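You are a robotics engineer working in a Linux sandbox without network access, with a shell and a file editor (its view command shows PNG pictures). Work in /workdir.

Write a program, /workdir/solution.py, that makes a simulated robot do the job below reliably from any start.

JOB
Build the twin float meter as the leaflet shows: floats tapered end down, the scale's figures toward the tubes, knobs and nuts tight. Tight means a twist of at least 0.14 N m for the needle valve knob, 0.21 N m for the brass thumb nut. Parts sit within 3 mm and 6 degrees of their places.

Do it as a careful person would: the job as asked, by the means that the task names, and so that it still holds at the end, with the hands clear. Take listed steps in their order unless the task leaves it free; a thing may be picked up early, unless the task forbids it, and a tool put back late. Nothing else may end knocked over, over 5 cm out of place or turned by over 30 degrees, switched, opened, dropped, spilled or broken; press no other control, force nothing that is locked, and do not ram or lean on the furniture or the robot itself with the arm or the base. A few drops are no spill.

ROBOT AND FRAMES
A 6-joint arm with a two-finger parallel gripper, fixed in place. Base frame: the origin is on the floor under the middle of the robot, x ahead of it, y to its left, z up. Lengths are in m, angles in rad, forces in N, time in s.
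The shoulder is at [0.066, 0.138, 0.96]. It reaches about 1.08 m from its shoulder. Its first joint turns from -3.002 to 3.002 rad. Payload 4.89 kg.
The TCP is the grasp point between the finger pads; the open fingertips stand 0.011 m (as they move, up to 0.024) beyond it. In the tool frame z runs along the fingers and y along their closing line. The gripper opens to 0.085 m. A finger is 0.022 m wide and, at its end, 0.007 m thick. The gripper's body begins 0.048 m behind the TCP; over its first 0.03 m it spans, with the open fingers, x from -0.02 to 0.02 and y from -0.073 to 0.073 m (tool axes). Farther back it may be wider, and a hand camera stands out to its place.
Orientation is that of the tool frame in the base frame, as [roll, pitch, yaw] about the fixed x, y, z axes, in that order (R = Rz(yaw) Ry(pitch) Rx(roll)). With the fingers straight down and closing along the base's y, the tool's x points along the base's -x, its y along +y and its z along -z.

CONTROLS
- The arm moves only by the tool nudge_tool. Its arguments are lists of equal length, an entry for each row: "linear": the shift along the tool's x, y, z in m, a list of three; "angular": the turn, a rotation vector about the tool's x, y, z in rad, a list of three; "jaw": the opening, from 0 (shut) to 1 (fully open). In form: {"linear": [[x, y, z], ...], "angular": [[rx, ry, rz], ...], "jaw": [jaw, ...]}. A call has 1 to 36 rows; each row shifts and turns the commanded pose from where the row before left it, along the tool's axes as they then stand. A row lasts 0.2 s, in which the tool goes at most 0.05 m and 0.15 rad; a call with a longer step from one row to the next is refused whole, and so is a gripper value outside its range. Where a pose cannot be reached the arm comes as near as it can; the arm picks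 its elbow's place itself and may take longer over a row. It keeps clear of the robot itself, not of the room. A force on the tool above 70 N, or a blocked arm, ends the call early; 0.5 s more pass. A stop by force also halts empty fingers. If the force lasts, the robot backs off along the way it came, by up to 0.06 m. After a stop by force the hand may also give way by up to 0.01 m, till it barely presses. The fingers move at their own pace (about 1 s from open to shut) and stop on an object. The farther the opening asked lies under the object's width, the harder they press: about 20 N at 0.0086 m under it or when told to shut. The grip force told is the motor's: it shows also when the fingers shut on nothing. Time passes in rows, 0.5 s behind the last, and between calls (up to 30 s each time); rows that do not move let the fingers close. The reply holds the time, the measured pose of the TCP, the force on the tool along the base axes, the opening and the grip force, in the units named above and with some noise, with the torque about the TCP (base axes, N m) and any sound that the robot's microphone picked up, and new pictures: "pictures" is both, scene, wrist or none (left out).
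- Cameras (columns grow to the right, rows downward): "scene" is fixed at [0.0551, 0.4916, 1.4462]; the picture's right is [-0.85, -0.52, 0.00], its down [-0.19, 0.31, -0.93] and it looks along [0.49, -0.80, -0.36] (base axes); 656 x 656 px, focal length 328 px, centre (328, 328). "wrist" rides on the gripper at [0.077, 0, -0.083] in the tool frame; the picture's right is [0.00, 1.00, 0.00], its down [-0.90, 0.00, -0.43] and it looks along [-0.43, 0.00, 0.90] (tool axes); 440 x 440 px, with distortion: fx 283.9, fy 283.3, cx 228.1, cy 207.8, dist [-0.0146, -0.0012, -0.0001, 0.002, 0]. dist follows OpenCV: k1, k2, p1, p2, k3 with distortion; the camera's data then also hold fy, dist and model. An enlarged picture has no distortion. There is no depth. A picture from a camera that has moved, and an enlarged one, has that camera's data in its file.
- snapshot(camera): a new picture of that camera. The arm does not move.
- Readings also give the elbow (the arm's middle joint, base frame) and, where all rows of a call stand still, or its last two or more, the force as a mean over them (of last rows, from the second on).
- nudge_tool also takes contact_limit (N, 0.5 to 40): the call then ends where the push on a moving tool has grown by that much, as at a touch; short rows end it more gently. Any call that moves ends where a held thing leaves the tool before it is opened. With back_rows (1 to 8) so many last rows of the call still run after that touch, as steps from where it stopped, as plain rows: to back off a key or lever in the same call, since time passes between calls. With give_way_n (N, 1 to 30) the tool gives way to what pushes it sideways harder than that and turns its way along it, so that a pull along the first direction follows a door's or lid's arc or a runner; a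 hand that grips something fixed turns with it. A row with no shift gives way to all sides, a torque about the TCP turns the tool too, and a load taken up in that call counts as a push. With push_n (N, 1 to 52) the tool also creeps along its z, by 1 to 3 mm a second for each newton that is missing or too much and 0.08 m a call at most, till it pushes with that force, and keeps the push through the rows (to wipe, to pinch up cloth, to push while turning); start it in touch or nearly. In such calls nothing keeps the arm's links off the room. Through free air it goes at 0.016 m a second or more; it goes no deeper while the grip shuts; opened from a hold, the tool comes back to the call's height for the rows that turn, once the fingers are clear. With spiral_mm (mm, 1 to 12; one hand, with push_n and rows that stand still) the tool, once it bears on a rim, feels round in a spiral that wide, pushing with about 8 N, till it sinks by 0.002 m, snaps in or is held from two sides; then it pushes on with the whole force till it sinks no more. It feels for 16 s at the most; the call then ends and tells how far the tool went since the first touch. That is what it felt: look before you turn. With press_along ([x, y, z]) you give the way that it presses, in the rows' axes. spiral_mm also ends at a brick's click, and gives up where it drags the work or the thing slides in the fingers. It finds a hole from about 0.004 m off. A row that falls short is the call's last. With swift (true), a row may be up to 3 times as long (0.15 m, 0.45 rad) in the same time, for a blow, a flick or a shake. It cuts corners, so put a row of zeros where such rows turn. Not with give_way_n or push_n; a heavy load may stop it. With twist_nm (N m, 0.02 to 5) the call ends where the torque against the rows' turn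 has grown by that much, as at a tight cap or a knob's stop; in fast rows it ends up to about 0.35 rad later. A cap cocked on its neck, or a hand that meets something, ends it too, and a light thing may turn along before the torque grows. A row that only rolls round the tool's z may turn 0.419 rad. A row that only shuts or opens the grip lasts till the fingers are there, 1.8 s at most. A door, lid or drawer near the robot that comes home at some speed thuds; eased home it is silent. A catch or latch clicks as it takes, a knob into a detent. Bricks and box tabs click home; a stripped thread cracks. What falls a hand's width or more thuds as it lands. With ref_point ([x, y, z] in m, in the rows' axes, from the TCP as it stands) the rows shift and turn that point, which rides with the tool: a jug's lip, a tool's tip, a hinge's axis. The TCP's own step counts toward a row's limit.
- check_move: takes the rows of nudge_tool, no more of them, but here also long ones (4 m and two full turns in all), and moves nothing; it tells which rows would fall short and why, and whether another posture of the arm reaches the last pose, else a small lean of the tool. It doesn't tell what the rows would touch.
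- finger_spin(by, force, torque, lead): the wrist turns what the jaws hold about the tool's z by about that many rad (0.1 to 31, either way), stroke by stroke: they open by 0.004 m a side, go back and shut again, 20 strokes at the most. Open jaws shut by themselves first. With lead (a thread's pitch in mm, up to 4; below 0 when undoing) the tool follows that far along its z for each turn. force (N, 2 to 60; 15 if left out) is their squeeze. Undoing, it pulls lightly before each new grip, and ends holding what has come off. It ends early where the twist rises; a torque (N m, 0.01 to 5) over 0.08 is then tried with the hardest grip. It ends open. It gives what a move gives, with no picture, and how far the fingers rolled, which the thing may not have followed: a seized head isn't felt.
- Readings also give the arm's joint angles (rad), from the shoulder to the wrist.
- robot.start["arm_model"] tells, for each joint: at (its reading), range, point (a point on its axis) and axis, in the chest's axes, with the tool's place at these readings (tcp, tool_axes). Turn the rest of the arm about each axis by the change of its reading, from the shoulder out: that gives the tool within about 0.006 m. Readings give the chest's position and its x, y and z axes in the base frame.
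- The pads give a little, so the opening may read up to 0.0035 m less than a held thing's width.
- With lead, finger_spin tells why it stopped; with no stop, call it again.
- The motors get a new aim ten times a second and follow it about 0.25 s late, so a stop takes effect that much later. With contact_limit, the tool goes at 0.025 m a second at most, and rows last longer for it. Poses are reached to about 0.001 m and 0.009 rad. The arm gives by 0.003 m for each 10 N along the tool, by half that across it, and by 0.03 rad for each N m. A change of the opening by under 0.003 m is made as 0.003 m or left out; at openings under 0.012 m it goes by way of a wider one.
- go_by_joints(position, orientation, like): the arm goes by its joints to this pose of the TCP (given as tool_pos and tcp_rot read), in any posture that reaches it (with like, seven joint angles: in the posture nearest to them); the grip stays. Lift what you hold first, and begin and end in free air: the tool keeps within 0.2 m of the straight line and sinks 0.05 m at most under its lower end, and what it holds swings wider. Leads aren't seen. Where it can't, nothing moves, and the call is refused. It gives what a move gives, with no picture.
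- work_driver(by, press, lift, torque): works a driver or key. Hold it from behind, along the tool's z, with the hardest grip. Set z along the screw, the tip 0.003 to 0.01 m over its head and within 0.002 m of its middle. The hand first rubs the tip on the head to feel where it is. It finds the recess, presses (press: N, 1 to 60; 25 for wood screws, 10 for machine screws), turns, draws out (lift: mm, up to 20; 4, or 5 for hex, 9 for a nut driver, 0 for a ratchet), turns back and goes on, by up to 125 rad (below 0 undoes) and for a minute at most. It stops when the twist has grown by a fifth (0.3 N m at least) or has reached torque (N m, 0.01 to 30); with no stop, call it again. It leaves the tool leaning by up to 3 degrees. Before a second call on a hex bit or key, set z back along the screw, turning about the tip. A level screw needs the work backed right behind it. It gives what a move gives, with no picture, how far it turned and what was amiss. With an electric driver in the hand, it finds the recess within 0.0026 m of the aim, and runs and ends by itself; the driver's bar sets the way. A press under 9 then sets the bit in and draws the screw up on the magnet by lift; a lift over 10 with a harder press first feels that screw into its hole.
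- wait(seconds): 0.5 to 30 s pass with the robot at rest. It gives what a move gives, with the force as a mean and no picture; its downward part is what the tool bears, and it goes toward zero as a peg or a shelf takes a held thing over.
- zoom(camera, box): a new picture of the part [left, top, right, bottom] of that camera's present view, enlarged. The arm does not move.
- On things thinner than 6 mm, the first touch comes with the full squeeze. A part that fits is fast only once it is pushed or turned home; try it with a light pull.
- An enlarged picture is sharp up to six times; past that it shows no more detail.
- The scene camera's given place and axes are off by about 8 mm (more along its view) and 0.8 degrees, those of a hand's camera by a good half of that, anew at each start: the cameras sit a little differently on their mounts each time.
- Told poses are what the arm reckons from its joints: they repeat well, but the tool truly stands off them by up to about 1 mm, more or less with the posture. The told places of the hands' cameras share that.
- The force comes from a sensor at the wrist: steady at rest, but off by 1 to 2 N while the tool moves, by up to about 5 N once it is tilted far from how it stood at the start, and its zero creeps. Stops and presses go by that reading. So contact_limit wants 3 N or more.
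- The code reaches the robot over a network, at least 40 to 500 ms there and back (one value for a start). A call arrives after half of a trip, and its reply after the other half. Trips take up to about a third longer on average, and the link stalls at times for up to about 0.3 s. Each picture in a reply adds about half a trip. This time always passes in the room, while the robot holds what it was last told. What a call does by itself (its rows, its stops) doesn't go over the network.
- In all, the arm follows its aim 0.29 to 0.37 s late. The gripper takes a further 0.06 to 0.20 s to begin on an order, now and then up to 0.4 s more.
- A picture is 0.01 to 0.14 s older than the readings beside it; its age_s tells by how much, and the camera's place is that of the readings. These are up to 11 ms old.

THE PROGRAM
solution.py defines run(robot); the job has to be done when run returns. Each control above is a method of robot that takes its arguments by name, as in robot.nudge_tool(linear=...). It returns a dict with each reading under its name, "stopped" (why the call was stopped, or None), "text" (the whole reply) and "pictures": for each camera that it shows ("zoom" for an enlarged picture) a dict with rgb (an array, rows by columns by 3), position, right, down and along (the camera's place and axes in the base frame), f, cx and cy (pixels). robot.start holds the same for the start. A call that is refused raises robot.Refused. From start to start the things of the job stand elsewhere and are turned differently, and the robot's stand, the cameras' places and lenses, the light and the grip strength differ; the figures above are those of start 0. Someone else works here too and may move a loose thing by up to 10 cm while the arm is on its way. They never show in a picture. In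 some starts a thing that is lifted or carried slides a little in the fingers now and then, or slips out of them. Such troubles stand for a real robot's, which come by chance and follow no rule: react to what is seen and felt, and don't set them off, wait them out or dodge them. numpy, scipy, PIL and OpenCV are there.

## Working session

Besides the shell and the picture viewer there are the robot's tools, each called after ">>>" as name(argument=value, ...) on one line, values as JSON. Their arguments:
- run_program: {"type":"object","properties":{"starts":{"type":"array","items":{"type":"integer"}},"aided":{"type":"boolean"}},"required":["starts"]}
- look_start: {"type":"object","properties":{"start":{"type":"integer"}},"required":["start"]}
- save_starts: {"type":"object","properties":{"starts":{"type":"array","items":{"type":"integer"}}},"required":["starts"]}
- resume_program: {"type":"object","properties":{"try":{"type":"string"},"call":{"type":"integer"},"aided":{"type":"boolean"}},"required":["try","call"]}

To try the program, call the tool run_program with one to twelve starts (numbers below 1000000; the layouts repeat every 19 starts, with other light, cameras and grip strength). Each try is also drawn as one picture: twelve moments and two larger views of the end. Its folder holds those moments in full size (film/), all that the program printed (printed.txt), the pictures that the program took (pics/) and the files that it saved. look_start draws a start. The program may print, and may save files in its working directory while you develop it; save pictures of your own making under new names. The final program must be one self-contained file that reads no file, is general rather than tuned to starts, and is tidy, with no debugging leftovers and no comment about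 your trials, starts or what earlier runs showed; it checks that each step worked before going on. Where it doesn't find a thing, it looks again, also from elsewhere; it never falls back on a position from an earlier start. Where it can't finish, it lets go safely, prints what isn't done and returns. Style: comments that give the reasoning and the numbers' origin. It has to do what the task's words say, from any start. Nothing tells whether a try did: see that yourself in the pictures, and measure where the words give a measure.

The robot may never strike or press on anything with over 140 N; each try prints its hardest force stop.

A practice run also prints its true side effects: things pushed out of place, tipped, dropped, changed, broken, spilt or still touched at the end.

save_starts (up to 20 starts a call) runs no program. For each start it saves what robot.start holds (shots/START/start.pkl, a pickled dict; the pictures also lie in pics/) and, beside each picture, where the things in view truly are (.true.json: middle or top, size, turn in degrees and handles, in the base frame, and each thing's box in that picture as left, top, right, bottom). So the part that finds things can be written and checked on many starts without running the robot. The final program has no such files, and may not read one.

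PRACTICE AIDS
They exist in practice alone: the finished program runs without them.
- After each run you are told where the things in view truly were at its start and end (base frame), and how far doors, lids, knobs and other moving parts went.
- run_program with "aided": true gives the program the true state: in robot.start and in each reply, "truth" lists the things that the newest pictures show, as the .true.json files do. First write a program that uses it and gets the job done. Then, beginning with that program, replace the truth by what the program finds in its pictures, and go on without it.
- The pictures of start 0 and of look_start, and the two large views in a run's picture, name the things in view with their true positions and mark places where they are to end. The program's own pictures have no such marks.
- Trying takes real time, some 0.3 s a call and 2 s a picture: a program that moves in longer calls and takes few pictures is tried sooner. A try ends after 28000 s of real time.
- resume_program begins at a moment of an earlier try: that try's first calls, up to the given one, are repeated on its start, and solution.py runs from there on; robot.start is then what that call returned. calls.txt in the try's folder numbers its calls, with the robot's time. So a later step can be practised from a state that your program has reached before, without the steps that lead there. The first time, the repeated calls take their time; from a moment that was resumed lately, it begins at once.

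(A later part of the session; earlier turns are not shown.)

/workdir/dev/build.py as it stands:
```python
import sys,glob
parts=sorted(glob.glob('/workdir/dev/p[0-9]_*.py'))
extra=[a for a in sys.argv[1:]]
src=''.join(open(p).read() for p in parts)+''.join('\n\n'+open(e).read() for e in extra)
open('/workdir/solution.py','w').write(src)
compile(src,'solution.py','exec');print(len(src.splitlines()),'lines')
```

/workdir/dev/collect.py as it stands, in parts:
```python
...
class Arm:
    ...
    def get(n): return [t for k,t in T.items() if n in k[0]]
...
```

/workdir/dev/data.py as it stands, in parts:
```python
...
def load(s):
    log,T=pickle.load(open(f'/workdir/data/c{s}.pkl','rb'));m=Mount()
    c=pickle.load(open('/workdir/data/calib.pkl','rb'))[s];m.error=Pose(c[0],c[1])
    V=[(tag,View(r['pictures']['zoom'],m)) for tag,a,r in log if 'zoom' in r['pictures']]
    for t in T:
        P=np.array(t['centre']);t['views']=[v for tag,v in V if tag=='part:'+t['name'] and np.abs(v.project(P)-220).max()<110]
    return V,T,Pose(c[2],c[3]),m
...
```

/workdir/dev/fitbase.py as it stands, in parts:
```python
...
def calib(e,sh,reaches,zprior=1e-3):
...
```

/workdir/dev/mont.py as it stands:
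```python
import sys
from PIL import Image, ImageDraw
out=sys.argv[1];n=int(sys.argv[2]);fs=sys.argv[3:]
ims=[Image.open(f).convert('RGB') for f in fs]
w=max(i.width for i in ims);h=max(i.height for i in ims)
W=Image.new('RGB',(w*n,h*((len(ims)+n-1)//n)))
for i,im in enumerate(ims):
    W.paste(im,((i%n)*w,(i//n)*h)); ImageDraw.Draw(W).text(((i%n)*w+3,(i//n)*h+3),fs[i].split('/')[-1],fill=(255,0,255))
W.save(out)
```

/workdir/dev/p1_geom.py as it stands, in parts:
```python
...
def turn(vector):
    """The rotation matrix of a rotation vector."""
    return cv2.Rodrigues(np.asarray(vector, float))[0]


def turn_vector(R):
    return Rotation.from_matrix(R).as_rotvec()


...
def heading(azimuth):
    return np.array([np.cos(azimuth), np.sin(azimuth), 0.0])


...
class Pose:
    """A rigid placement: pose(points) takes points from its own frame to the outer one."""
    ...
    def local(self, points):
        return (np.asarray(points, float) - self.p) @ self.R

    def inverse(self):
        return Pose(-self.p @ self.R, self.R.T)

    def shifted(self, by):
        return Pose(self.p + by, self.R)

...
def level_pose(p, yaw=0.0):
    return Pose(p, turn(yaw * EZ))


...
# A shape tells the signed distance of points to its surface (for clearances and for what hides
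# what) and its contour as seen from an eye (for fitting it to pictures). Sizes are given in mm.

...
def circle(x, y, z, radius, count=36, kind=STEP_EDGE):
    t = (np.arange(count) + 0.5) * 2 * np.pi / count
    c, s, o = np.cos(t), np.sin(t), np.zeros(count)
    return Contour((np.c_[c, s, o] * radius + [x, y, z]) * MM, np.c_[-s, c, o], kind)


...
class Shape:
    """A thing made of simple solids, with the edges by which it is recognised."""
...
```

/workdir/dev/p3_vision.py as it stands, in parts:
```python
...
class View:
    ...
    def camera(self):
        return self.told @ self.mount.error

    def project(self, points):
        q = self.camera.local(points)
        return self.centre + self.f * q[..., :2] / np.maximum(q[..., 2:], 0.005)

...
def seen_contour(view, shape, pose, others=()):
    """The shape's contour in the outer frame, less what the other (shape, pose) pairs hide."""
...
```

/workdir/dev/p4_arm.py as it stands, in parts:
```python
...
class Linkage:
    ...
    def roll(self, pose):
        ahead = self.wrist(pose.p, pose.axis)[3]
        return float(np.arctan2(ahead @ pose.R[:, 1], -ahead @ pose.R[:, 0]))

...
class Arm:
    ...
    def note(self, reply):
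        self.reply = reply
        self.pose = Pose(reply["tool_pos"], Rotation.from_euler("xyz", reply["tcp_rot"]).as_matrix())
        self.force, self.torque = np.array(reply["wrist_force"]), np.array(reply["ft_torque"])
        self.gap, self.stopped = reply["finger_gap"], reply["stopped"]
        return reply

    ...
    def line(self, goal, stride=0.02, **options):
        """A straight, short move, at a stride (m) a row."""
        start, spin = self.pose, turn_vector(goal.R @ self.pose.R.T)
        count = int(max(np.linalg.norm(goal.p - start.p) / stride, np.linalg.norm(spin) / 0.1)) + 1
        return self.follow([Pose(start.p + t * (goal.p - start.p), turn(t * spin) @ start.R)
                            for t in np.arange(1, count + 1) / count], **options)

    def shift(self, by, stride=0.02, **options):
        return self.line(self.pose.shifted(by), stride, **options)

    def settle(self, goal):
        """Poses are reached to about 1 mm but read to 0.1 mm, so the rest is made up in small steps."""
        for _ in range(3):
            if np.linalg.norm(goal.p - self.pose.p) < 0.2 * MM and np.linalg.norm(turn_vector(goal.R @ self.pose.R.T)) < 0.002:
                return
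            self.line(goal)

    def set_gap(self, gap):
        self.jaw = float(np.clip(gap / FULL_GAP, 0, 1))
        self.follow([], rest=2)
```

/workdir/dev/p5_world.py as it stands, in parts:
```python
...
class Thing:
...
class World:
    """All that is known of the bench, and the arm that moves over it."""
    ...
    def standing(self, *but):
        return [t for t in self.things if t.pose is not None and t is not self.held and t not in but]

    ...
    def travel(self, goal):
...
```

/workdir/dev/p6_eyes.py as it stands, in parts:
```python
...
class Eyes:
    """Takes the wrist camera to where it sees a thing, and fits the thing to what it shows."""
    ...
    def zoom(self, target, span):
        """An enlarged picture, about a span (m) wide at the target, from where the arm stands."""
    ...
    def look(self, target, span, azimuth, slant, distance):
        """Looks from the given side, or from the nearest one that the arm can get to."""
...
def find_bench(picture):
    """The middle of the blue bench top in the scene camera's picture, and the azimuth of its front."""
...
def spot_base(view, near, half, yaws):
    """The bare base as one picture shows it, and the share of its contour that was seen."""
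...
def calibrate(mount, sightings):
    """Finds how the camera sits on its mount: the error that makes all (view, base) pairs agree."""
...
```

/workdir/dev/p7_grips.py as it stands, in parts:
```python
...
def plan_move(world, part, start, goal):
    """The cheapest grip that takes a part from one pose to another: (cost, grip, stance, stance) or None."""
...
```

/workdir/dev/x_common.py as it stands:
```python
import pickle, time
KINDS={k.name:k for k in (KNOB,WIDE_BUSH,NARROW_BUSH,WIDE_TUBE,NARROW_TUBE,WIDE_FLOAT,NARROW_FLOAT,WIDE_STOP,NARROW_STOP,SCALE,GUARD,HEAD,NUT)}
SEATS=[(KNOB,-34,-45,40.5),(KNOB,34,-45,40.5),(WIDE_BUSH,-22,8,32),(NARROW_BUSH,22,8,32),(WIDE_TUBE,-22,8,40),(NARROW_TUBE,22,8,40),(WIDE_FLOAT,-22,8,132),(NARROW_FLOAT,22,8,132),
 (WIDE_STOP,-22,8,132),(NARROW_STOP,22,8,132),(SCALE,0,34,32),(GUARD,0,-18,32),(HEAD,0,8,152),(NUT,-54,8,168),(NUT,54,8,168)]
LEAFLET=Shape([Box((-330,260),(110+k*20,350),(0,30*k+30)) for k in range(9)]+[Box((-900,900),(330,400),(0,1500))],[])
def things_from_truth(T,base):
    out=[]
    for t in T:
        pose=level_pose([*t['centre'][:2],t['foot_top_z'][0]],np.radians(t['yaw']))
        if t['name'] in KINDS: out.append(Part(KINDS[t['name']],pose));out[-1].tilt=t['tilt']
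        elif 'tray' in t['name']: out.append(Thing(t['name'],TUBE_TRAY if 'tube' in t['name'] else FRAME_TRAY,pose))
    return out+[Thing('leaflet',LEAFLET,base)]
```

```bash
cd /workdir && cat >> dev/x_common.py <<'E'
LOG=[]
def say(*a):
    with open('log.txt','a') as f: print(*a,file=f)
class Spy:
    def __init__(s,robot):
        s.r=robot;s.start=robot.start;s.Refused=robot.Refused;s.T={};s.upd(robot.start);s.n=0
    def upd(s,r):
        for t in r.get('truth',[]) or []:
            for k in list(s.T):
                if k[0]==t['name'] and (np.linalg.norm(np.subtract(k[1],t['centre']))<0.02 or not any(w in k[0] for w in('knob','nut'))): del s.T[k]
            s.T[(t['name'],tuple(t['centre']))]=t
        s.last=r.get('truth') or []
    def __getattr__(s,n):
        def call(**k):
            r=getattr(s.r,n)(**k);s.n+=1
            if 'truth' in r: s.upd(r)
            return r
        return call
def setup(robot):
    spy=Spy(robot);w=World(spy);e=Eyes(w)
    c,front=find_bench(robot.start['pictures']['scene'])
    w.things=[Thing('all',Shape([Box((-700,700),(-150,400),(0,200)),Box((-700,700),(50,400),(0,280))],[]),level_pose(c,front+np.pi/2))]
    v=e.look(c+0.05*heading(front),2,front,0.25,0.62)
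    P,sup=spot_base(v,c,0.35,front+np.pi/2+np.arange(-.5,.51,.05));front=P.yaw-np.pi/2
    for sx in(-1,1): e.look(P([sx*0.28,-0.03,0]),2,front,0.2,0.5)
    base=Thing('base',BASE,P);w.things=things_from_truth(spy.T.values(),P)+[base];S=[]
    for az,sl in((0,0.14),(1.3,0.54),(0,0.69),(-1.3,0.54)):
        v=e.look(P([0,-0.008,0.04]),0.19,front+az,sl,0.34);p,sup=spot_base(v,P.p,0.13,P.yaw+np.arange(-.12,.121,.02));S.append((v,p))
    base.pose,rms=calibrate(e.mount,S);say('calib',rms,len(w.things))
    w.things=things_from_truth(spy.T.values(),base.pose)+[base]
    return spy,w,e,base
def mm(v): return np.round(np.asarray(v)/MM,2).tolist()
def save(v,items,name):
    im=cv2.resize(v.rgb,None,fx=2,fy=2,interpolation=cv2.INTER_CUBIC)
    for sh,pose in items:
        for u in v.project(seen_contour(v,sh,pose).points): cv2.circle(im,tuple(np.rint(u*2+0.5).astype(int).tolist()),1,(255,0,255),-1)
    cv2.imwrite(name+'.jpg',im[...,::-1])
def truth_of(spy,part,base):
    c=[t for t in spy.last if t['name']==part.name]
    if not c: return None
    t=min(c,key=lambda t:np.linalg.norm(t['centre']-part.middle))
    return mm(base.pose.local(t['centre'])),'foot',mm(np.array(t['foot_top_z'])-0.74),'yaw',t['yaw'],'tilt',t['tilt'],{k:v for k,v in t.items() if k not in('name','centre','size','yaw','tilt','foot_top_z')}
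def pick(w,e,part,goal,tag):
    arm=w.arm;k=part.kind
    for attempt in range(3):
        cost,grip,take,leave=plan_move(w,part,part.pose,goal)
        top=part.pose.p[2]+k.shape.high[2]
        hover=take.pose.shifted((k.shape.high[2]-grip.height+0.025)*EZ)
        arm.jaw=take.gap/FULL_GAP;w.travel(hover)
        v=e.zoom(part.middle,k.shape.size+0.02);old=part.pose
        part.pose,sup=fit([v],k.shape,old,(4,3,2,2,1.5,1,1,.8),(0,0,1e3,1e4,1e4,1 if k.turned else 0),[(t.shape,t.pose) for t in w.standing(part) if t.name!='leaflet'])
        say(tag,'pre',mm(part.pose.p-old.p),round(sup,2),'lean',round(np.degrees(grip.lean)),'h',mm(grip.height),'dx',mm(grip.aside))
        t=[t for t in w.robot.last if t['name']==k.name];t=min(t,key=lambda t:np.linalg.norm(t['centre']-part.middle)) if t else None
        if t is None or np.linalg.norm((t['centre']-part.middle)[:2])>0.004:
            say('MOVED?',t);e.look(part.middle,1,0.75*np.pi,0.2,0.4)
            t=min([t for t in w.robot.last if t['name']==k.name],key=lambda t:np.linalg.norm(t['centre']-part.middle));say(t)
            part.pose=level_pose([*t['centre'][:2],t['foot_top_z'][0]],np.radians(t['yaw']));continue
        break
    rel=old.inverse()@take.pose;at=part.pose@rel if not k.turned else take.pose.shifted(part.pose.p-old.p)
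    arm.settle(at.shifted((hover.p[2]-at.p[2])*EZ));arm.line(at,0.01,contact_limit=6);say('down',arm.stopped,mm(arm.pose.p-at.p),arm.force)
    arm.settle(at);arm.set_gap(0);say('shut',mm(arm.gap),arm.reply['grip_force'],arm.force,arm.reply['text'].count('sound'))
    w.held,w.in_hand=part,arm.pose.inverse()@part.pose
    arm.shift(0.04*EZ,0.01);say('lift',arm.stopped,mm(arm.gap),arm.force)
    inhand(w,e,tag+'_lift')
    return grip,goal.inverse()@leave.pose,leave
def inhand(w,e,tag):
    arm,part=w.arm,w.held;old=arm.pose@w.in_hand;k=part.kind
    v=e.zoom(old(k.shape.middle),k.shape.size+0.006)
    part.pose,sup=fit([v],k.shape,old,(2,2,1.5,1,1,.8,.6),(.2,.2,.2,.2,.2,1 if k.turned else .2))
    new=arm.pose.inverse()@part.pose
    say(tag,'inhand',mm(new.p-w.in_hand.p),np.degrees(turn_vector(new.R@w.in_hand.R.T)).round(2),round(sup,2),'y',mm(new.p[1]),'gap',mm(arm.gap))
    save(v,[(k.shape,part.pose)],tag);pickle.dump((v.rgb,v.f,v.centre,v.camera.p,v.camera.R,arm.pose.p,arm.pose.R,arm.gap,part.pose.p,part.pose.R,k.name),open(tag+'.pkl','wb'))
    return new
E
cat > dev/x1.py <<'E'
def run(robot):
    spy,w,e,base=setup(robot);arm=w.arm
    kind,x,y,z=SEATS[0]
    part=[t for t in w.things if getattr(t,'kind',0) is kind and t.tilt<3][0]
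    goal=base.pose@Pose(np.array([x,y,z])*MM)
    grip,rel,leave=pick(w,e,part,goal,'knob')
    w.travel(leave.pose.shifted(0.03*EZ));ih=inhand(w,e,'knob_hover')
    v=e.zoom(goal.p,0.14);bp,sup=fit([v],BASE,base.pose,(2,1.5,1,1,.8),(0,0,1e3,1e4,1e4,0),[(kind.shape,part.pose)]);say('base',mm(bp.p-base.pose.p),np.degrees(bp.yaw-base.pose.yaw),sup);save(v,[(BASE,bp)],'base')
    goal=bp@Pose(np.array([x,y,z])*MM)
    at=leave.pose.shifted(goal.p-(leave.pose@ih).p)
    def st(tag): say(tag,arm.stopped,mm(arm.pose.p-at.p),'F',arm.force.round(1),'T',arm.torque.round(3),'roll',round(arm.linkage.roll(arm.pose),3),'gap',mm(arm.gap),'t',arm.reply['clock'])
    arm.settle(at.shifted(0.012*EZ));st('above')
    arm.line(at.shifted(-0.002*EZ),0.002,contact_limit=4);st('touch');say(arm.reply['text'])
    arm.note(spy.wait(seconds=0.5));st('wait')
    v=e.zoom(goal.p+0.015*EZ,0.05);save(v,[],'touch');say(truth_of(spy,part,base))
    R0=arm.pose.R
    for i in range(14):
        a=Pose(arm.pose.p,R0@turn(0.25*EZ))
        arm.line(a,twist_nm=0.2);st('turn')
        if i==0 or arm.stopped: say(arm.reply['text'])
        stop=arm.stopped
        v=e.zoom(goal.p+0.015*EZ,0.05);say(truth_of(spy,part,base))
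        arm.set_gap(0.033);st('open')
        if stop: break
        arm.line(Pose(np.r_[at.p[:2],arm.pose.p[2]],R0@turn(-0.25*EZ)));arm.set_gap(0);arm.shift(-0.0005*EZ);st('shut')
    arm.shift(0.04*EZ);v=e.zoom(goal.p+0.015*EZ,0.05);save(v,[],'end');say(truth_of(spy,part,base))
E
python3 dev/build.py dev/x_common.py dev/x1.py
```

```text
1146 lines
```

>>> run_program(starts=[16], aided=true)

```text
start 16: the program ran to its end; ended at 187 s after 121 calls; force stops 0; side effects: fm valve0 is still touched; picture: runs/009_start16/film.png
truly, at the start (base frame, m): wide tube bush middle [0.638, -0.103, 0.753], turned -120.0 degrees; wide sight tube middle [0.571, -0.145, 0.794], turned -88.0 degrees; wide float middle [0.741, 0.012, 0.751], turned 3.0 degrees; wide float stop middle [0.677, -0.244, 0.754], turned -41.0 degrees; narrow tube bush middle [0.672, -0.166, 0.753], turned 105.0 degrees; narrow sight tube middle [0.74, -0.255, 0.794], turned -134.0 degrees; narrow float middle [0.837, -0.159, 0.755], turned -10.0 degrees; narrow float stop middle [0.684, -0.3, 0.754], turned 96.0 degrees; scale plate middle [0.407, -0.637, 0.796], turned -138.0 degrees; splash guard middle [0.37, -0.595, 0.796], turned -138.0 degrees; head block middle [0.281, -0.557, 0.752], turned 26.0 degrees; needle valve knob middle [0.392, -0.492, 0.759], turned -68.0 degrees; needle valve knob middle [0.278, -0.373, 0.755], turned 174.0 degrees; brass thumb nut middle [0.255, -0.484, 0.751], turned 19.0 degrees; float meter base middle [0.562, -0.371, 0.832], turned -135.0 degrees
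truly, at the end (base frame, m): wide tube bush middle [0.638, -0.103, 0.753], turned -120.0 degrees; wide sight tube middle [0.571, -0.145, 0.794], turned -88.0 degrees; wide float middle [0.741, 0.012, 0.751], turned 3.0 degrees; wide float stop middle [0.677, -0.244, 0.754], turned -41.0 degrees; narrow tube bush middle [0.672, -0.166, 0.753], turned 105.0 degrees; narrow sight tube middle [0.74, -0.255, 0.794], turned -134.0 degrees; narrow float stop middle [0.684, -0.3, 0.754], turned 96.0 degrees; scale plate middle [0.407, -0.637, 0.796], turned -138.0 degrees; splash guard middle [0.37, -0.595, 0.796], turned -138.0 degrees; head block middle [0.281, -0.557, 0.752], turned 26.0 degrees; needle valve knob middle [0.556, -0.311, 0.831], turned -26.0 degrees; needle valve knob middle [0.278, -0.373, 0.755], turned 174.0 degrees; brass thumb nut middle [0.255, -0.484, 0.751], turned 19.0 degrees; float meter base middle [0.571, -0.371, 0.848], turned -132.0 degrees; tube parts tray middle [0.708, -0.167, 0.748], turned -134.0 degrees; float meter leaflet middle [0.732, -0.557, 0.873], turned -136.0 degrees
```

```bash
cd /workdir/runs/009_start16 && ls && cat log.txt | cut -c1-230 | head -90
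```

```text
base.jpg
calls.txt
end.jpg
film
film.png
knob_hover.jpg
knob_hover.pkl
knob_lift.jpg
knob_lift.pkl
log.txt
pics
printed.txt
solution.py
touch.jpg
calib 0.2983987093428671 19
knob pre [0.58, -1.16, -0.0] 0.64 lean 0 h 20.4 dx 0.0
down None [0.52, -0.14, -0.11] [ 0.2 -0.5  0.1]
shut 26.0 31.5 [ 0.1 -0.2 -0.1] 0
lift None 26.0 [ 0.  -0.4 -0.8]
knob_lift inhand [0.37, 0.82, 0.63] [1.15 0.8  0.  ] 0.86 y -0.26 gap 26.0
knob_hover inhand [0.4, 0.82, 0.32] [ 0.96  0.52 -0.  ] 0.78 y -0.26 gap 26.0
base [-0.07, 0.02, -0.0] -0.04390865803007736 0.5823872653703823
above None [0.66, 0.54, 12.68] F [ 0.1 -0.2 -0.1] T [0.03 0.   0.  ] roll 0.34 gap 26.0 t 55.5
touch stopped in row 5: the force on the tool changed by as much as was asked; the commanded pose now lies on the row's line, as far along as the tool got [-0.44, 0.04, 6.38] F [ 0.5 -0.4  0.5] T [ 0.06 -0.01  0.01] roll 0.337 gap
clock: 57.2
tool_pos: [0.5545, -0.3152, 0.8316]
tcp_rot: [-3.14, 0.002, 2.007]
wrist_force: [0.5, -0.4, 0.5]
ft_torque: [0.06, -0.01, 0.01]
finger_gap: 0.026
grip_force: 32.0
joint angles: [-0.798, 0.452, 0.0, 1.874, 2.327, 1.573, 0.337]
elbow: [0.195, -0.128, 1.3419]
joints allow a turn about the tool's z of: [2.618, -3.316]
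chest position: [0.0001, -0.0, 0.96]
chest axes: [[1.0, 0.0, 0.0], [0.0, 1.0, 0.0], [0.0, 0.0, 1.0]]
stopped in row 5: the force on the tool changed by as much as was asked; the commanded pose now lies on the row's line, as far along as the tool got
wait None [-0.44, 0.04, 6.38] F [ 0.3 -0.2  0.3] T [ 0.05 -0.04  0.01] roll 0.337 gap 26.0 t 58.3
([-33.9, -46.2, 62.0], 'foot', [47.0, 77.0], 'yaw', -64.0, 'tilt', 0, {})
turn None [-0.44, 0.04, 6.38] F [-2.8 -1.1  0.4] T [0.01 0.03 0.03] roll 0.589 gap 26.0 t 60.2
clock: 60.2
tool_pos: [0.5545, -0.3152, 0.8316]
tcp_rot: [-3.138, 0.002, 1.756]
wrist_force: [-2.8, -1.1, 0.4]
mean force: [-2.29, -0.98, 0.18]
ft_torque: [0.01, 0.03, 0.03]
finger_gap: 0.026
grip_force: 31.8
joint angles: [-0.796, 0.452, 0.0, 1.873, 2.325, 1.574, 0.59]
elbow: [0.195, -0.128, 1.3419]
joints allow a turn about the tool's z of: [2.443, -3.491]
chest position: [0.0, -0.0, 0.96]
chest axes: [[1.0, 0.0, 0.0001], [0.0, 1.0, 0.0], [-0.0001, 0.0, 1.0]]
([-33.9, -46.2, 62.0], 'foot', [47.0, 77.0], 'yaw', -79.0, 'tilt', 0, {})
open None [-0.44, 0.04, 6.38] F [ 0.3 -0.1  0. ] T [0.03 0.03 0.01] roll 0.589 gap 32.5 t 61.6
shut None [-0.54, -0.16, 6.58] F [-2.4 -1.7  0.6] T [-0.02  0.08  0.  ] roll 0.084 gap 25.7 t 66.8
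turn None [-0.54, -0.16, 6.58] F [-2.4 -0.9 -0.2] T [0.01 0.04 0.02] roll 0.586 gap 25.7 t 69.1
([-33.9, -46.2, 62.0], 'foot', [47.0, 77.0], 'yaw', -107.0, 'tilt', 0, {})
open None [0.56, 0.24, 6.38] F [ 0.  -0.1 -0.2] T [ 0.02 -0.02 -0.01] roll 0.588 gap 33.2 t 70.6
shut None [-0.14, -0.16, 6.68] F [-0.2 -0.1  2.4] T [ 0.01  0.12 -0.03] roll 0.093 gap 25.7 t 75.7
turn None [-0.24, -0.26, 6.58] F [-0.2 -0.3  2.3] T [0.05 0.03 0.01] roll 0.58 gap 25.7 t 77.8
([-33.9, -46.2, 62.0], 'foot', [47.0, 77.0], 'yaw', -135.0, 'tilt', 0, {})
open None [-0.44, -0.36, 5.48] F [ 0.1  0.  -0.3] T [ 0.01  0.02 -0.01] roll 0.58 gap 33.2 t 79.3
shut None [-0.44, -0.06, 5.98] F [-3.5 -1.   2.3] T [ 0.    0.08 -0.02] roll 0.09 gap 25.7 t 84.3
turn None [-0.44, -0.06, 5.88] F [-3.8 -0.9  2.5] T [-0.01  0.01  0.02] roll 0.585 gap 25.7 t 86.4
([-33.9, -46.2, 62.0], 'foot', [47.0, 77.0], 'yaw', -164.0, 'tilt', 0, {})
open None [-0.44, -0.06, 5.88] F [ 0.   0.3 -0.2] T [-0.04  0.    0.  ] roll 0.587 gap 33.2 t 88.3
shut None [0.16, -0.26, 5.18] F [-1.6 -3.1  0.1] T [-0.09  0.17  0.01] roll 0.09 gap 26.0 t 93.2
turn None [-0.14, -0.46, 5.08] F [-3.7 -3.7 -0.1] T [-0.12  0.25  0.01] roll 0.587 gap 26.0 t 95.6
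([-33.9, -46.2, 62.0], 'foot', [47.0, 77.0], 'yaw', 168.0, 'tilt', 0, {})
open None [-0.14, -0.46, 5.18] F [-0.1 -0.1  0.1] T [ 0.02 -0.03 -0.01] roll 0.587 gap 32.5 t 97.7
shut None [-0.44, -0.16, 4.88] F [-4.5 -4.2  2. ] T [-0.19  0.15  0.01] roll 0.088 gap 25.7 t 102.6
turn None [-0.64, -0.16, 4.78] F [-4.7 -3.7  2.3] T [-0.07  0.19  0.03] roll 0.585 gap 25.7 t 104.7
([-33.9, -46.2, 62.0], 'foot', [47.0, 77.0], 'yaw', 139.0, 'tilt', 0, {})
open None [-0.64, -0.16, 4.78] F [ 0.   0.  -0.4] T [0.   0.01 0.  ] roll 0.585 gap 33.7 t 106.6
shut None [-0.84, 0.14, 4.18] F [-5.2 -3.5  0.5] T [-0.07  0.09 -0.02] roll 0.089 gap 25.7 t 111.6
turn None [-0.64, 0.34, 4.08] F [-6.3 -0.8  2. ] T [ 0.05 -0.03  0.02] roll 0.584 gap 25.7 t 113.7
([-33.9, -46.2, 62.0], 'foot', [47.0, 77.0], 'yaw', 111.0, 'tilt', 0, {})
open None [-0.74, 0.24, 4.08] F [ 0.   0.3 -0.1] T [-0.04  0.01  0.  ] roll 0.583 gap 33.2 t 115.6
shut None [-0.04, -0.26, 3.88] F [-4.5 -3.6  0.5] T [-0.01  0.13 -0.01] roll 0.089 gap 26.0 t 120.5
turn None [-0.24, -0.36, 3.78] F [-7.3 -4.2  2.4] T [-0.06  0.23  0.03] roll 0.588 gap 26.0 t 122.8
([-33.9, -46.2, 62.0], 'foot', [46.0, 77.0], 'yaw', 83.0, 'tilt', 0, {})
open None [-0.34, -0.46, 3.78] F [0.2 0.1 0. ] T [ 0.    0.03 -0.01] roll 0.588 gap 33.2 t 124.8
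shut None [-0.04, -0.06, 3.38] F [-9.2 -4.9  1.8] T [-0.08  0.25 -0.01] roll 0.09 gap 26.0 t 130.0
turn None [-0.24, -0.06, 3.38] F [-7.1 -4.3  2.6] T [-0.08  0.27  0.01] roll 0.582 gap 26.0 t 132.1
([-33.9, -46.2, 61.0], 'foot', [46.0, 76.0], 'yaw', 55.0, 'tilt', 0, {})
open None [-0.24, -0.06, 3.38] F [ 0.2  0.4 -0.1] T [-0.03  0.01  0.  ] roll 0.582 gap 33.7 t 134.0
shut None [0.16, -0.46, 2.98] F [-7.5 -4.5  1. ] T [-0.13  0.18  0.03] roll 0.085 gap 25.7 t 138.9
turn None [0.06, -0.56, 2.88] F [-7.  -4.1  2.8] T [-0.14  0.21  0.03] roll 0.589 gap 25.7 t 141.3
([-33.9, -46.2, 61.0], 'foot', [46.0, 76.0], 'yaw', 26.0, 'tilt', 0, {})
open None [-0.04, -0.56, 2.88] F [ 0.1 -0.1  0.1] T [0.01 0.01 0.  ] roll 0.589 gap 33.7 t 143.3
shut None [-0.44, 0.24, 2.68] F [-8.4 -6.2  1.1] T [ 0.05  0.02 -0.01] roll 0.096 gap 25.7 t 148.5
turn None [-0.44, 0.24, 2.58] F [-9. -5.  3.] T [-0.13  0.51  0.03] roll 0.582 gap 25.7 t 150.6
([-33.9, -46.2, 61.0], 'foot', [46.0, 76.0], 'yaw', -2.0, 'tilt', 0, {})
open None [-0.54, 0.24, 2.58] F [0.3 0.1 0. ] T [0.   0.05 0.  ] roll 0.583 gap 33.2 t 152.5
shut None [-0.04, -0.56, 2.18] F [-9.4 -6.1  1.3] T [-0.22  0.23  0.  ] roll 0.09 gap 25.7 t 157.4
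turn None [-0.14, -0.66, 1.98] F [-9.4 -8.6  1.3] T [-0.14  0.    0.  ] roll 0.587 gap 25.7 t 159.6
([-33.9, -46.2, 61.0], 'foot', [46.0, 76.0], 'yaw', -24.0, 'tilt', 0, {})
open None [-0.24, -0.76, 1.98] F [ 0.   0.1 -0.2] T [-0.02  0.01 -0.01] roll 0.585 gap 33.2 t 161.5
shut None [0.06, 0.04, 1.38] F [-12.5  -8.3   2.2] T [-0.04  0.23 -0.03] roll 0.082 gap 25.7 t 166.4
turn None [-0.04, 0.04, 1.28] F [-10.2  -5.2   3.5] T [-0.16  0.48  0.01] roll 0.592 gap 25.7 t 168.7
([-33.9, -46.2, 61.0], 'foot', [46.0, 76.0], 'yaw', -47.0, 'tilt', 0, {})
open None [-0.04, -0.06, 1.28] F [0.4 0.2 0. ] T [-0.03  0.06 -0.01] roll 0.591 gap 33.2 t 170.8
shut None [0.06, -0.06, 0.98] F [-12.4  -6.3   3.1] T [-0.01  0.15 -0.02] roll 0.092 gap 25.7 t 176.0
```

View /workdir/runs/009_start16/film.png

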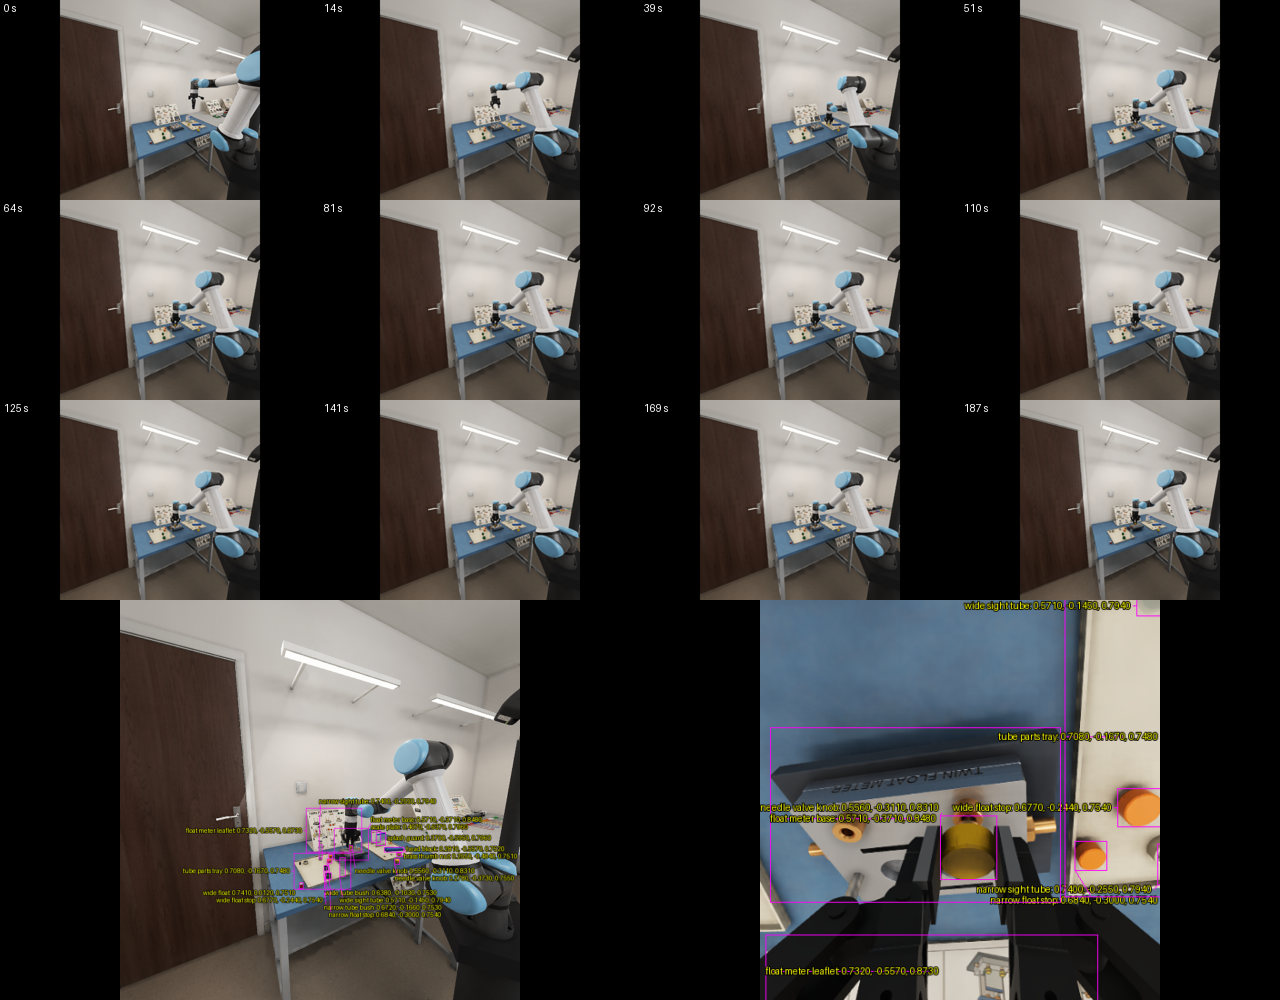

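```bash
cd /workdir/runs/009_start16 && tail -5 log.txt | cut -c1-200; ls pics | grep png | tr '\n' ' '; cd pics; python3 ../../../dev/mont.py /workdir/pics/a.png 4 $(ls *zoom.png | tail -19 | sed -n '1p;2p;4p;5p;8p;12p;16p;18p'); tail -20 ../calls.txt | cut -c1-200
```

```text
turn None [-0.04, -0.06, 0.78] F [-11.   -5.9   2. ] T [-0.12  0.25 -0.01] roll 0.582 gap 25.7 t 178.1
([-34.6, -45.49, 61.0], 'foot', [46.0, 76.0], 'yaw', -46.0, 'tilt', 0, {})
open None [-0.04, -0.06, 0.78] F [ 0.2 -0.1  0. ] T [ 0.03  0.03 -0.01] roll 0.582 gap 33.2 t 180.0
shut None [-0.24, 0.24, 0.48] F [-10.7  -5.6   3. ] T [-0.09  0.26 -0.02] roll 0.092 gap 26.0 t 185.1
([-38.14, -47.62, 91.0], 'foot', [72.0, 110.0], 'yaw', -26.0, 'tilt', 14, {})
000_scene.png 000_wrist.png 002_zoom.png 005_zoom.png 007_zoom.png 010_zoom.png 012_zoom.png 015_zoom.png 017_zoom.png 020_zoom.png 032_zoom.png 035_zoom.png 036_zoom.png 043_zoom.png 045_zoom.png 053_zoom.png 060_zoom.png 067_zoom.png 075_zoom.png 083_zoom.png 090_zoom.png 097_zoom.png 105_zoom.png 112_zoom.png 119_zoom.png 126_zoom.png 133_zoom.png 140_zoom.png 146_zoom.png 102 159.6 s nudge_tool
103 159.7 s zoom
104 161.5 s nudge_tool
105 163.6 s nudge_tool
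106 165.1 s nudge_tool
107 166.4 s nudge_tool
108 168.7 s nudge_tool
109 168.8 s zoom
110 170.8 s nudge_tool
111 173.2 s nudge_tool
112 174.7 s nudge_tool
113 176.0 s nudge_tool
114 178.1 s nudge_tool
115 178.2 s zoom
116 180.0 s nudge_tool
117 182.1 s nudge_tool
118 183.8 s nudge_tool
119 185.1 s nudge_tool
120 186.8 s nudge_tool
121 186.9 s zoom
```

View /workdir/pics/a.png

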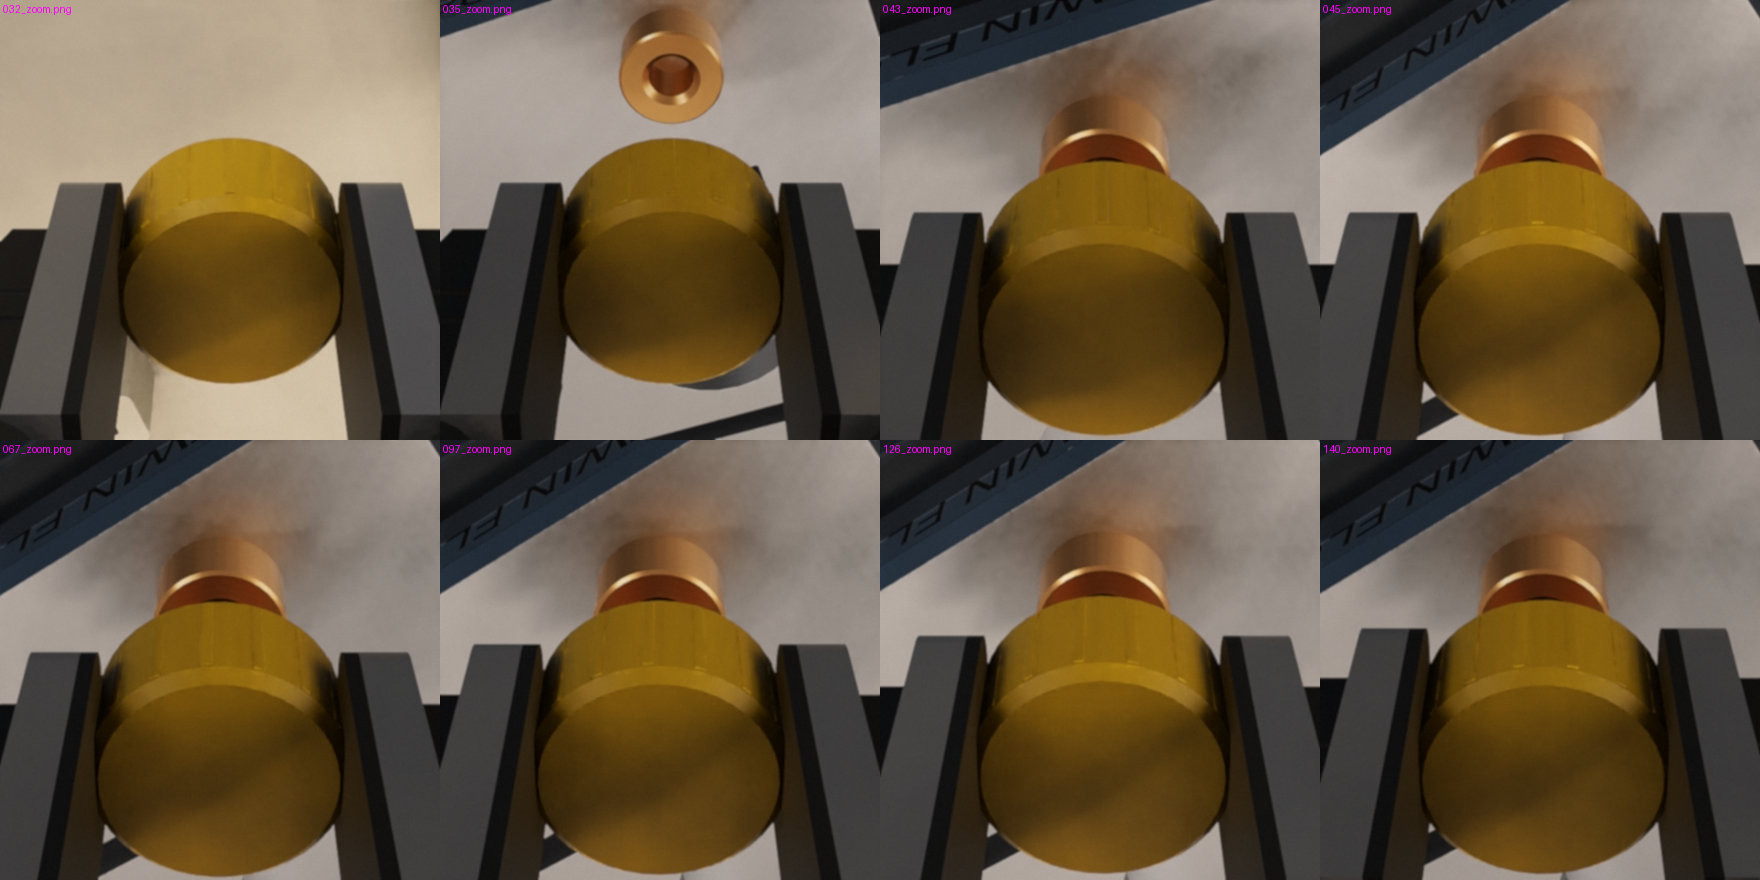

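```bash
cd /workdir && python3 - <<'E'
import pickle,numpy as np
C=pickle.load(open('data/calib.pkl','rb'))
open('dev/x_common.py','a').write("BASES="+str([np.round(c[2][:2],3).tolist() for c in C])+"\ndef layout(base): return int(np.argmin(np.linalg.norm(np.array(BASES)-base.pose.p[:2],axis=1)))\n")
E
cat > dev/x1.py <<'E'
def run(robot):
    spy,w,e,base=setup(robot);arm=w.arm;L=layout(base)
    if L==13:
        p0=arm.pose;cmd=np.zeros(3);rng=np.random.default_rng(0)
        for s in [0,0,0]+[0.2]*6+[-0.2]*6+[0.5]*4+[-0.5]*4+[1,-1,1,-1,3,-3,3,-3,10,-10,10,-10]:
            d=np.array([s,s*0.5,s])*MM;cmd+=d
            arm.note(spy.nudge_tool(linear=[(d@p0.R).tolist()]+[[0,0,0]]*2,angular=[[0,0,0]]*3,jaw=[1]*3))
            a=mm(arm.pose.p-p0.p-cmd);arm.note(spy.wait(seconds=0.5));say(s,a,mm(arm.pose.p-p0.p-cmd),np.round(turn_vector(arm.pose.R@p0.R.T),4))
        return
    kind,x,y,z=SEATS[0]
    part=[t for t in w.things if getattr(t,'kind',0) is kind and t.tilt<3][0]
    goal=base.pose@Pose(np.array([x,y,z])*MM)
    grip,rel,leave=pick(w,e,part,goal,'knob')
    w.travel(leave.pose.shifted(0.03*EZ));ih=inhand(w,e,'knob_hover')
    def lookbase():
        v=e.zoom(goal.p,0.14);bp,sup=fit([v],BASE,base.pose,(2,1.5,1,1,.8),(0,0,1e3,1e4,1e4,0),[(kind.shape,part.pose)]);say('   base',mm(bp.p-base.pose.p),round(np.degrees(bp.yaw-base.pose.yaw),2),round(sup,2));return bp
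    goal=lookbase()@Pose(np.array([x,y,z])*MM)
    at=leave.pose.shifted(goal.p-(leave.pose@ih).p)
    def st(tag): say(tag,(arm.stopped or '')[:60],mm(arm.pose.p-at.p),'F',arm.force.round(1),'T',arm.torque.round(3),'roll',round(arm.linkage.roll(arm.pose),3),'gap',mm(arm.gap),arm.reply['grip_force'],'t',arm.reply['clock'])
    arm.line(at.shifted(0.012*EZ));st('above')
    arm.line(at.shifted(-0.002*EZ),0.002,contact_limit=4);st('touch')
    part.pose=arm.pose@ih;R0=arm.pose.R;z0=arm.pose.p[2]
    if L==16:
      for i in range(18):
        arm.line(Pose(arm.pose.p,R0@turn(0.25*EZ)),twist_nm=0.2);st('turn');stop=arm.stopped
        arm.set_gap(0.033)
        if i%3==0: lookbase()
        v=e.zoom(goal.p+0.015*EZ,0.05);say('  ',truth_of(spy,part,base))
        if stop: break
        arm.line(Pose(np.r_[at.p[:2],z0],R0@turn(-0.25*EZ)));arm.set_gap(0);st('shut')
    else:
      for i in range(22):
        arm.line(Pose(np.r_[at.p[:2],arm.pose.p[2]],R0@turn(-0.2*EZ))) if i else None
        arm.note(spy.finger_spin(by=0.45 if i else 0.2,lead=1.0,torque=0.2));st('spin');arm.jaw=arm.gap/FULL_GAP
        say('   ',arm.reply['text'].split('chest axes')[1].split('\n')[1:])
        if i%3==0: lookbase()
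        v=e.zoom(goal.p+0.015*EZ,0.05);say('  ',truth_of(spy,part,base))
        if 'twist' in (arm.stopped or ''): break
    arm.set_gap(0.034);arm.shift(0.04*EZ);lookbase()
E
python3 dev/build.py dev/x_common.py dev/x1.py
```

```text
1161 lines
```

>>> run_program(starts=[13,16,18], aided=true)

```text
start 13: the program ran to its end; ended at 121 s after 84 calls; force stops 0; side effects: none; picture: runs/010_start13/film.png
truly, at the start (base frame, m): wide tube bush middle [0.749, -0.28, 0.753], turned 145.0 degrees; wide sight tube middle [0.797, -0.187, 0.794], turned 0.0 degrees; wide float middle [0.867, -0.156, 0.755], turned -4.0 degrees; wide float stop middle [0.741, -0.375, 0.754], turned 110.0 degrees; narrow tube bush middle [0.95, -0.209, 0.749], turned 42.0 degrees; narrow sight tube middle [0.788, -0.313, 0.794], turned -147.0 degrees; narrow float stop middle [0.652, -0.222, 0.754], turned 137.0 degrees; scale plate middle [0.496, -0.688, 0.796], turned -135.0 degrees; splash guard middle [0.456, -0.648, 0.796], turned -135.0 degrees; head block middle [0.437, -0.586, 0.752], turned -160.0 degrees; needle valve knob middle [0.217, -0.58, 0.755], turned -22.0 degrees; brass thumb nut middle [0.434, -0.759, 0.751], turned 23.0 degrees; needle valve knob middle [0.358, -0.486, 0.755], turned -52.0 degrees; brass thumb nut middle [0.558, -0.616, 0.751], turned 113.0 degrees; frame parts tray middle [0.422, -0.614, 0.75], turned -135.0 degrees; float meter base middle [0.633, -0.442, 0.832], turned -135.0 degrees
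truly, at the end (base frame, m): wide tube bush middle [0.749, -0.28, 0.753], turned 145.0 degrees; wide sight tube middle [0.797, -0.187, 0.794], turned 0.0 degrees; wide float middle [0.867, -0.156, 0.755], turned -4.0 degrees; wide float stop middle [0.741, -0.375, 0.754], turned 110.0 degrees; narrow tube bush middle [0.95, -0.209, 0.749], turned 42.0 degrees; narrow sight tube middle [0.788, -0.313, 0.794], turned -147.0 degrees; narrow float stop middle [0.652, -0.222, 0.754], turned 137.0 degrees; scale plate middle [0.496, -0.688, 0.796], turned -135.0 degrees; splash guard middle [0.456, -0.648, 0.796], turned -135.0 degrees; head block middle [0.437, -0.586, 0.752], turned -160.0 degrees; needle valve knob middle [0.217, -0.58, 0.755], turned -22.0 degrees; brass thumb nut middle [0.434, -0.759, 0.751], turned 23.0 degrees; needle valve knob middle [0.358, -0.486, 0.755], turned -52.0 degrees; brass thumb nut middle [0.558, -0.616, 0.751], turned 113.0 degrees; float meter base middle [0.633, -0.442, 0.832], turned -135.0 degrees; float meter leaflet middle [0.852, -0.542, 0.873], turned -136.0 degrees

start 16: the program ran to its end; ended at 193 s after 130 calls; force stops 0; side effects: none; picture: runs/010_start16/film.png
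truly, at the start (base frame, m): wide tube bush middle [0.638, -0.103, 0.753], turned -120.0 degrees; wide sight tube middle [0.571, -0.145, 0.794], turned -88.0 degrees; wide float middle [0.741, 0.012, 0.751], turned 3.0 degrees; wide float stop middle [0.677, -0.244, 0.754], turned -41.0 degrees; narrow tube bush middle [0.672, -0.166, 0.753], turned 105.0 degrees; narrow sight tube middle [0.74, -0.255, 0.794], turned -134.0 degrees; narrow float middle [0.837, -0.159, 0.755], turned -10.0 degrees; narrow float stop middle [0.684, -0.3, 0.754], turned 96.0 degrees; scale plate middle [0.407, -0.637, 0.796], turned -138.0 degrees; splash guard middle [0.37, -0.595, 0.796], turned -138.0 degrees; head block middle [0.281, -0.557, 0.752], turned 26.0 degrees; needle valve knob middle [0.392, -0.492, 0.759], turned -68.0 degrees; needle valve knob middle [0.278, -0.373, 0.755], turned 174.0 degrees; brass thumb nut middle [0.255, -0.484, 0.751], turned 19.0 degrees; float meter base middle [0.562, -0.371, 0.832], turned -135.0 degrees
truly, at the end (base frame, m): wide tube bush middle [0.638, -0.103, 0.753], turned -120.0 degrees; wide sight tube middle [0.571, -0.145, 0.794], turned -88.0 degrees; wide float middle [0.741, 0.012, 0.751], turned 3.0 degrees; wide float stop middle [0.677, -0.244, 0.754], turned -41.0 degrees; narrow tube bush middle [0.672, -0.166, 0.753], turned 105.0 degrees; narrow sight tube middle [0.74, -0.255, 0.794], turned -134.0 degrees; narrow float stop middle [0.684, -0.3, 0.754], turned 96.0 degrees; scale plate middle [0.407, -0.637, 0.796], turned -138.0 degrees; splash guard middle [0.37, -0.595, 0.796], turned -138.0 degrees; head block middle [0.281, -0.557, 0.752], turned 26.0 degrees; needle valve knob middle [0.554, -0.315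, 0.801], turned 157.0 degrees; needle valve knob middle [0.278, -0.373, 0.755], turned 174.0 degrees; brass thumb nut middle [0.255, -0.484, 0.751], turned 19.0 degrees; float meter base middle [0.562, -0.371, 0.832], turned -135.0 degrees; tube parts tray middle [0.708, -0.167, 0.748], turned -134.0 degrees; float meter leaflet middle [0.732, -0.557, 0.873], turned -136.0 degrees

start 18: the program ran to its end; ended at 256 s after 107 calls; force stops 0; side effects: none; picture: runs/010_start18/film.png
truly, at the start (base frame, m): wide tube bush middle [0.685, -0.358, 0.753], turned 140.0 degrees; wide sight tube middle [0.768, -0.306, 0.794], turned 25.0 degrees; wide float middle [0.631, -0.24, 0.755], turned -168.0 degrees; wide float stop middle [0.674, -0.051, 0.75], turned 90.0 degrees; narrow tube bush middle [0.753, -0.164, 0.753], turned 154.0 degrees; narrow sight tube middle [0.735, -0.342, 0.794], turned -140.0 degrees; narrow float middle [0.55, -0.182, 0.751], turned 158.0 degrees; narrow float stop middle [0.691, -0.172, 0.754], turned 41.0 degrees; scale plate middle [0.415, -0.658, 0.796], turned -135.0 degrees; splash guard middle [0.375, -0.619, 0.796], turned -135.0 degrees; head block middle [0.329, -0.572, 0.752], turned -135.0 degrees; needle valve knob middle [0.249, -0.509, 0.759], turned -153.0 degrees; brass thumb nut middle [0.193, -0.578, 0.751], turned -4.0 degrees; needle valve knob middle [0.3, -0.421, 0.755], turned -71.0 degrees; brass thumb nut middle [0.455, -0.545, 0.751], turned -92.0 degrees; float meter base middle [0.562, -0.442, 0.832], turned -135.0 degrees
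truly, at the end (base frame, m): wide tube bush middle [0.685, -0.358, 0.753], turned 140.0 degrees; wide sight tube middle [0.768, -0.306, 0.794], turned 25.0 degrees; wide float middle [0.631, -0.24, 0.755], turned -168.0 degrees; wide float stop middle [0.674, -0.051, 0.75], turned 90.0 degrees; narrow tube bush middle [0.753, -0.164, 0.753], turned 154.0 degrees; narrow sight tube middle [0.735, -0.342, 0.794], turned -140.0 degrees; narrow float middle [0.55, -0.182, 0.751], turned 158.0 degrees; narrow float stop middle [0.691, -0.172, 0.754], turned 41.0 degrees; scale plate middle [0.415, -0.658, 0.796], turned -135.0 degrees; splash guard middle [0.375, -0.619, 0.796], turned -135.0 degrees; head block middle [0.329, -0.572, 0.752], turned -135.0 degrees; needle valve knob middle [0.554, -0.386, 0.801], turned 35.0 degrees; brass thumb nut middle [0.193, -0.578, 0.751], turned -4.0 degrees; needle valve knob middle [0.3, -0.421, 0.755], turned -71.0 degrees; brass thumb nut middle [0.455, -0.545, 0.751], turned -92.0 degrees; float meter base middle [0.562, -0.442, 0.832], turned -135.0 degrees
```

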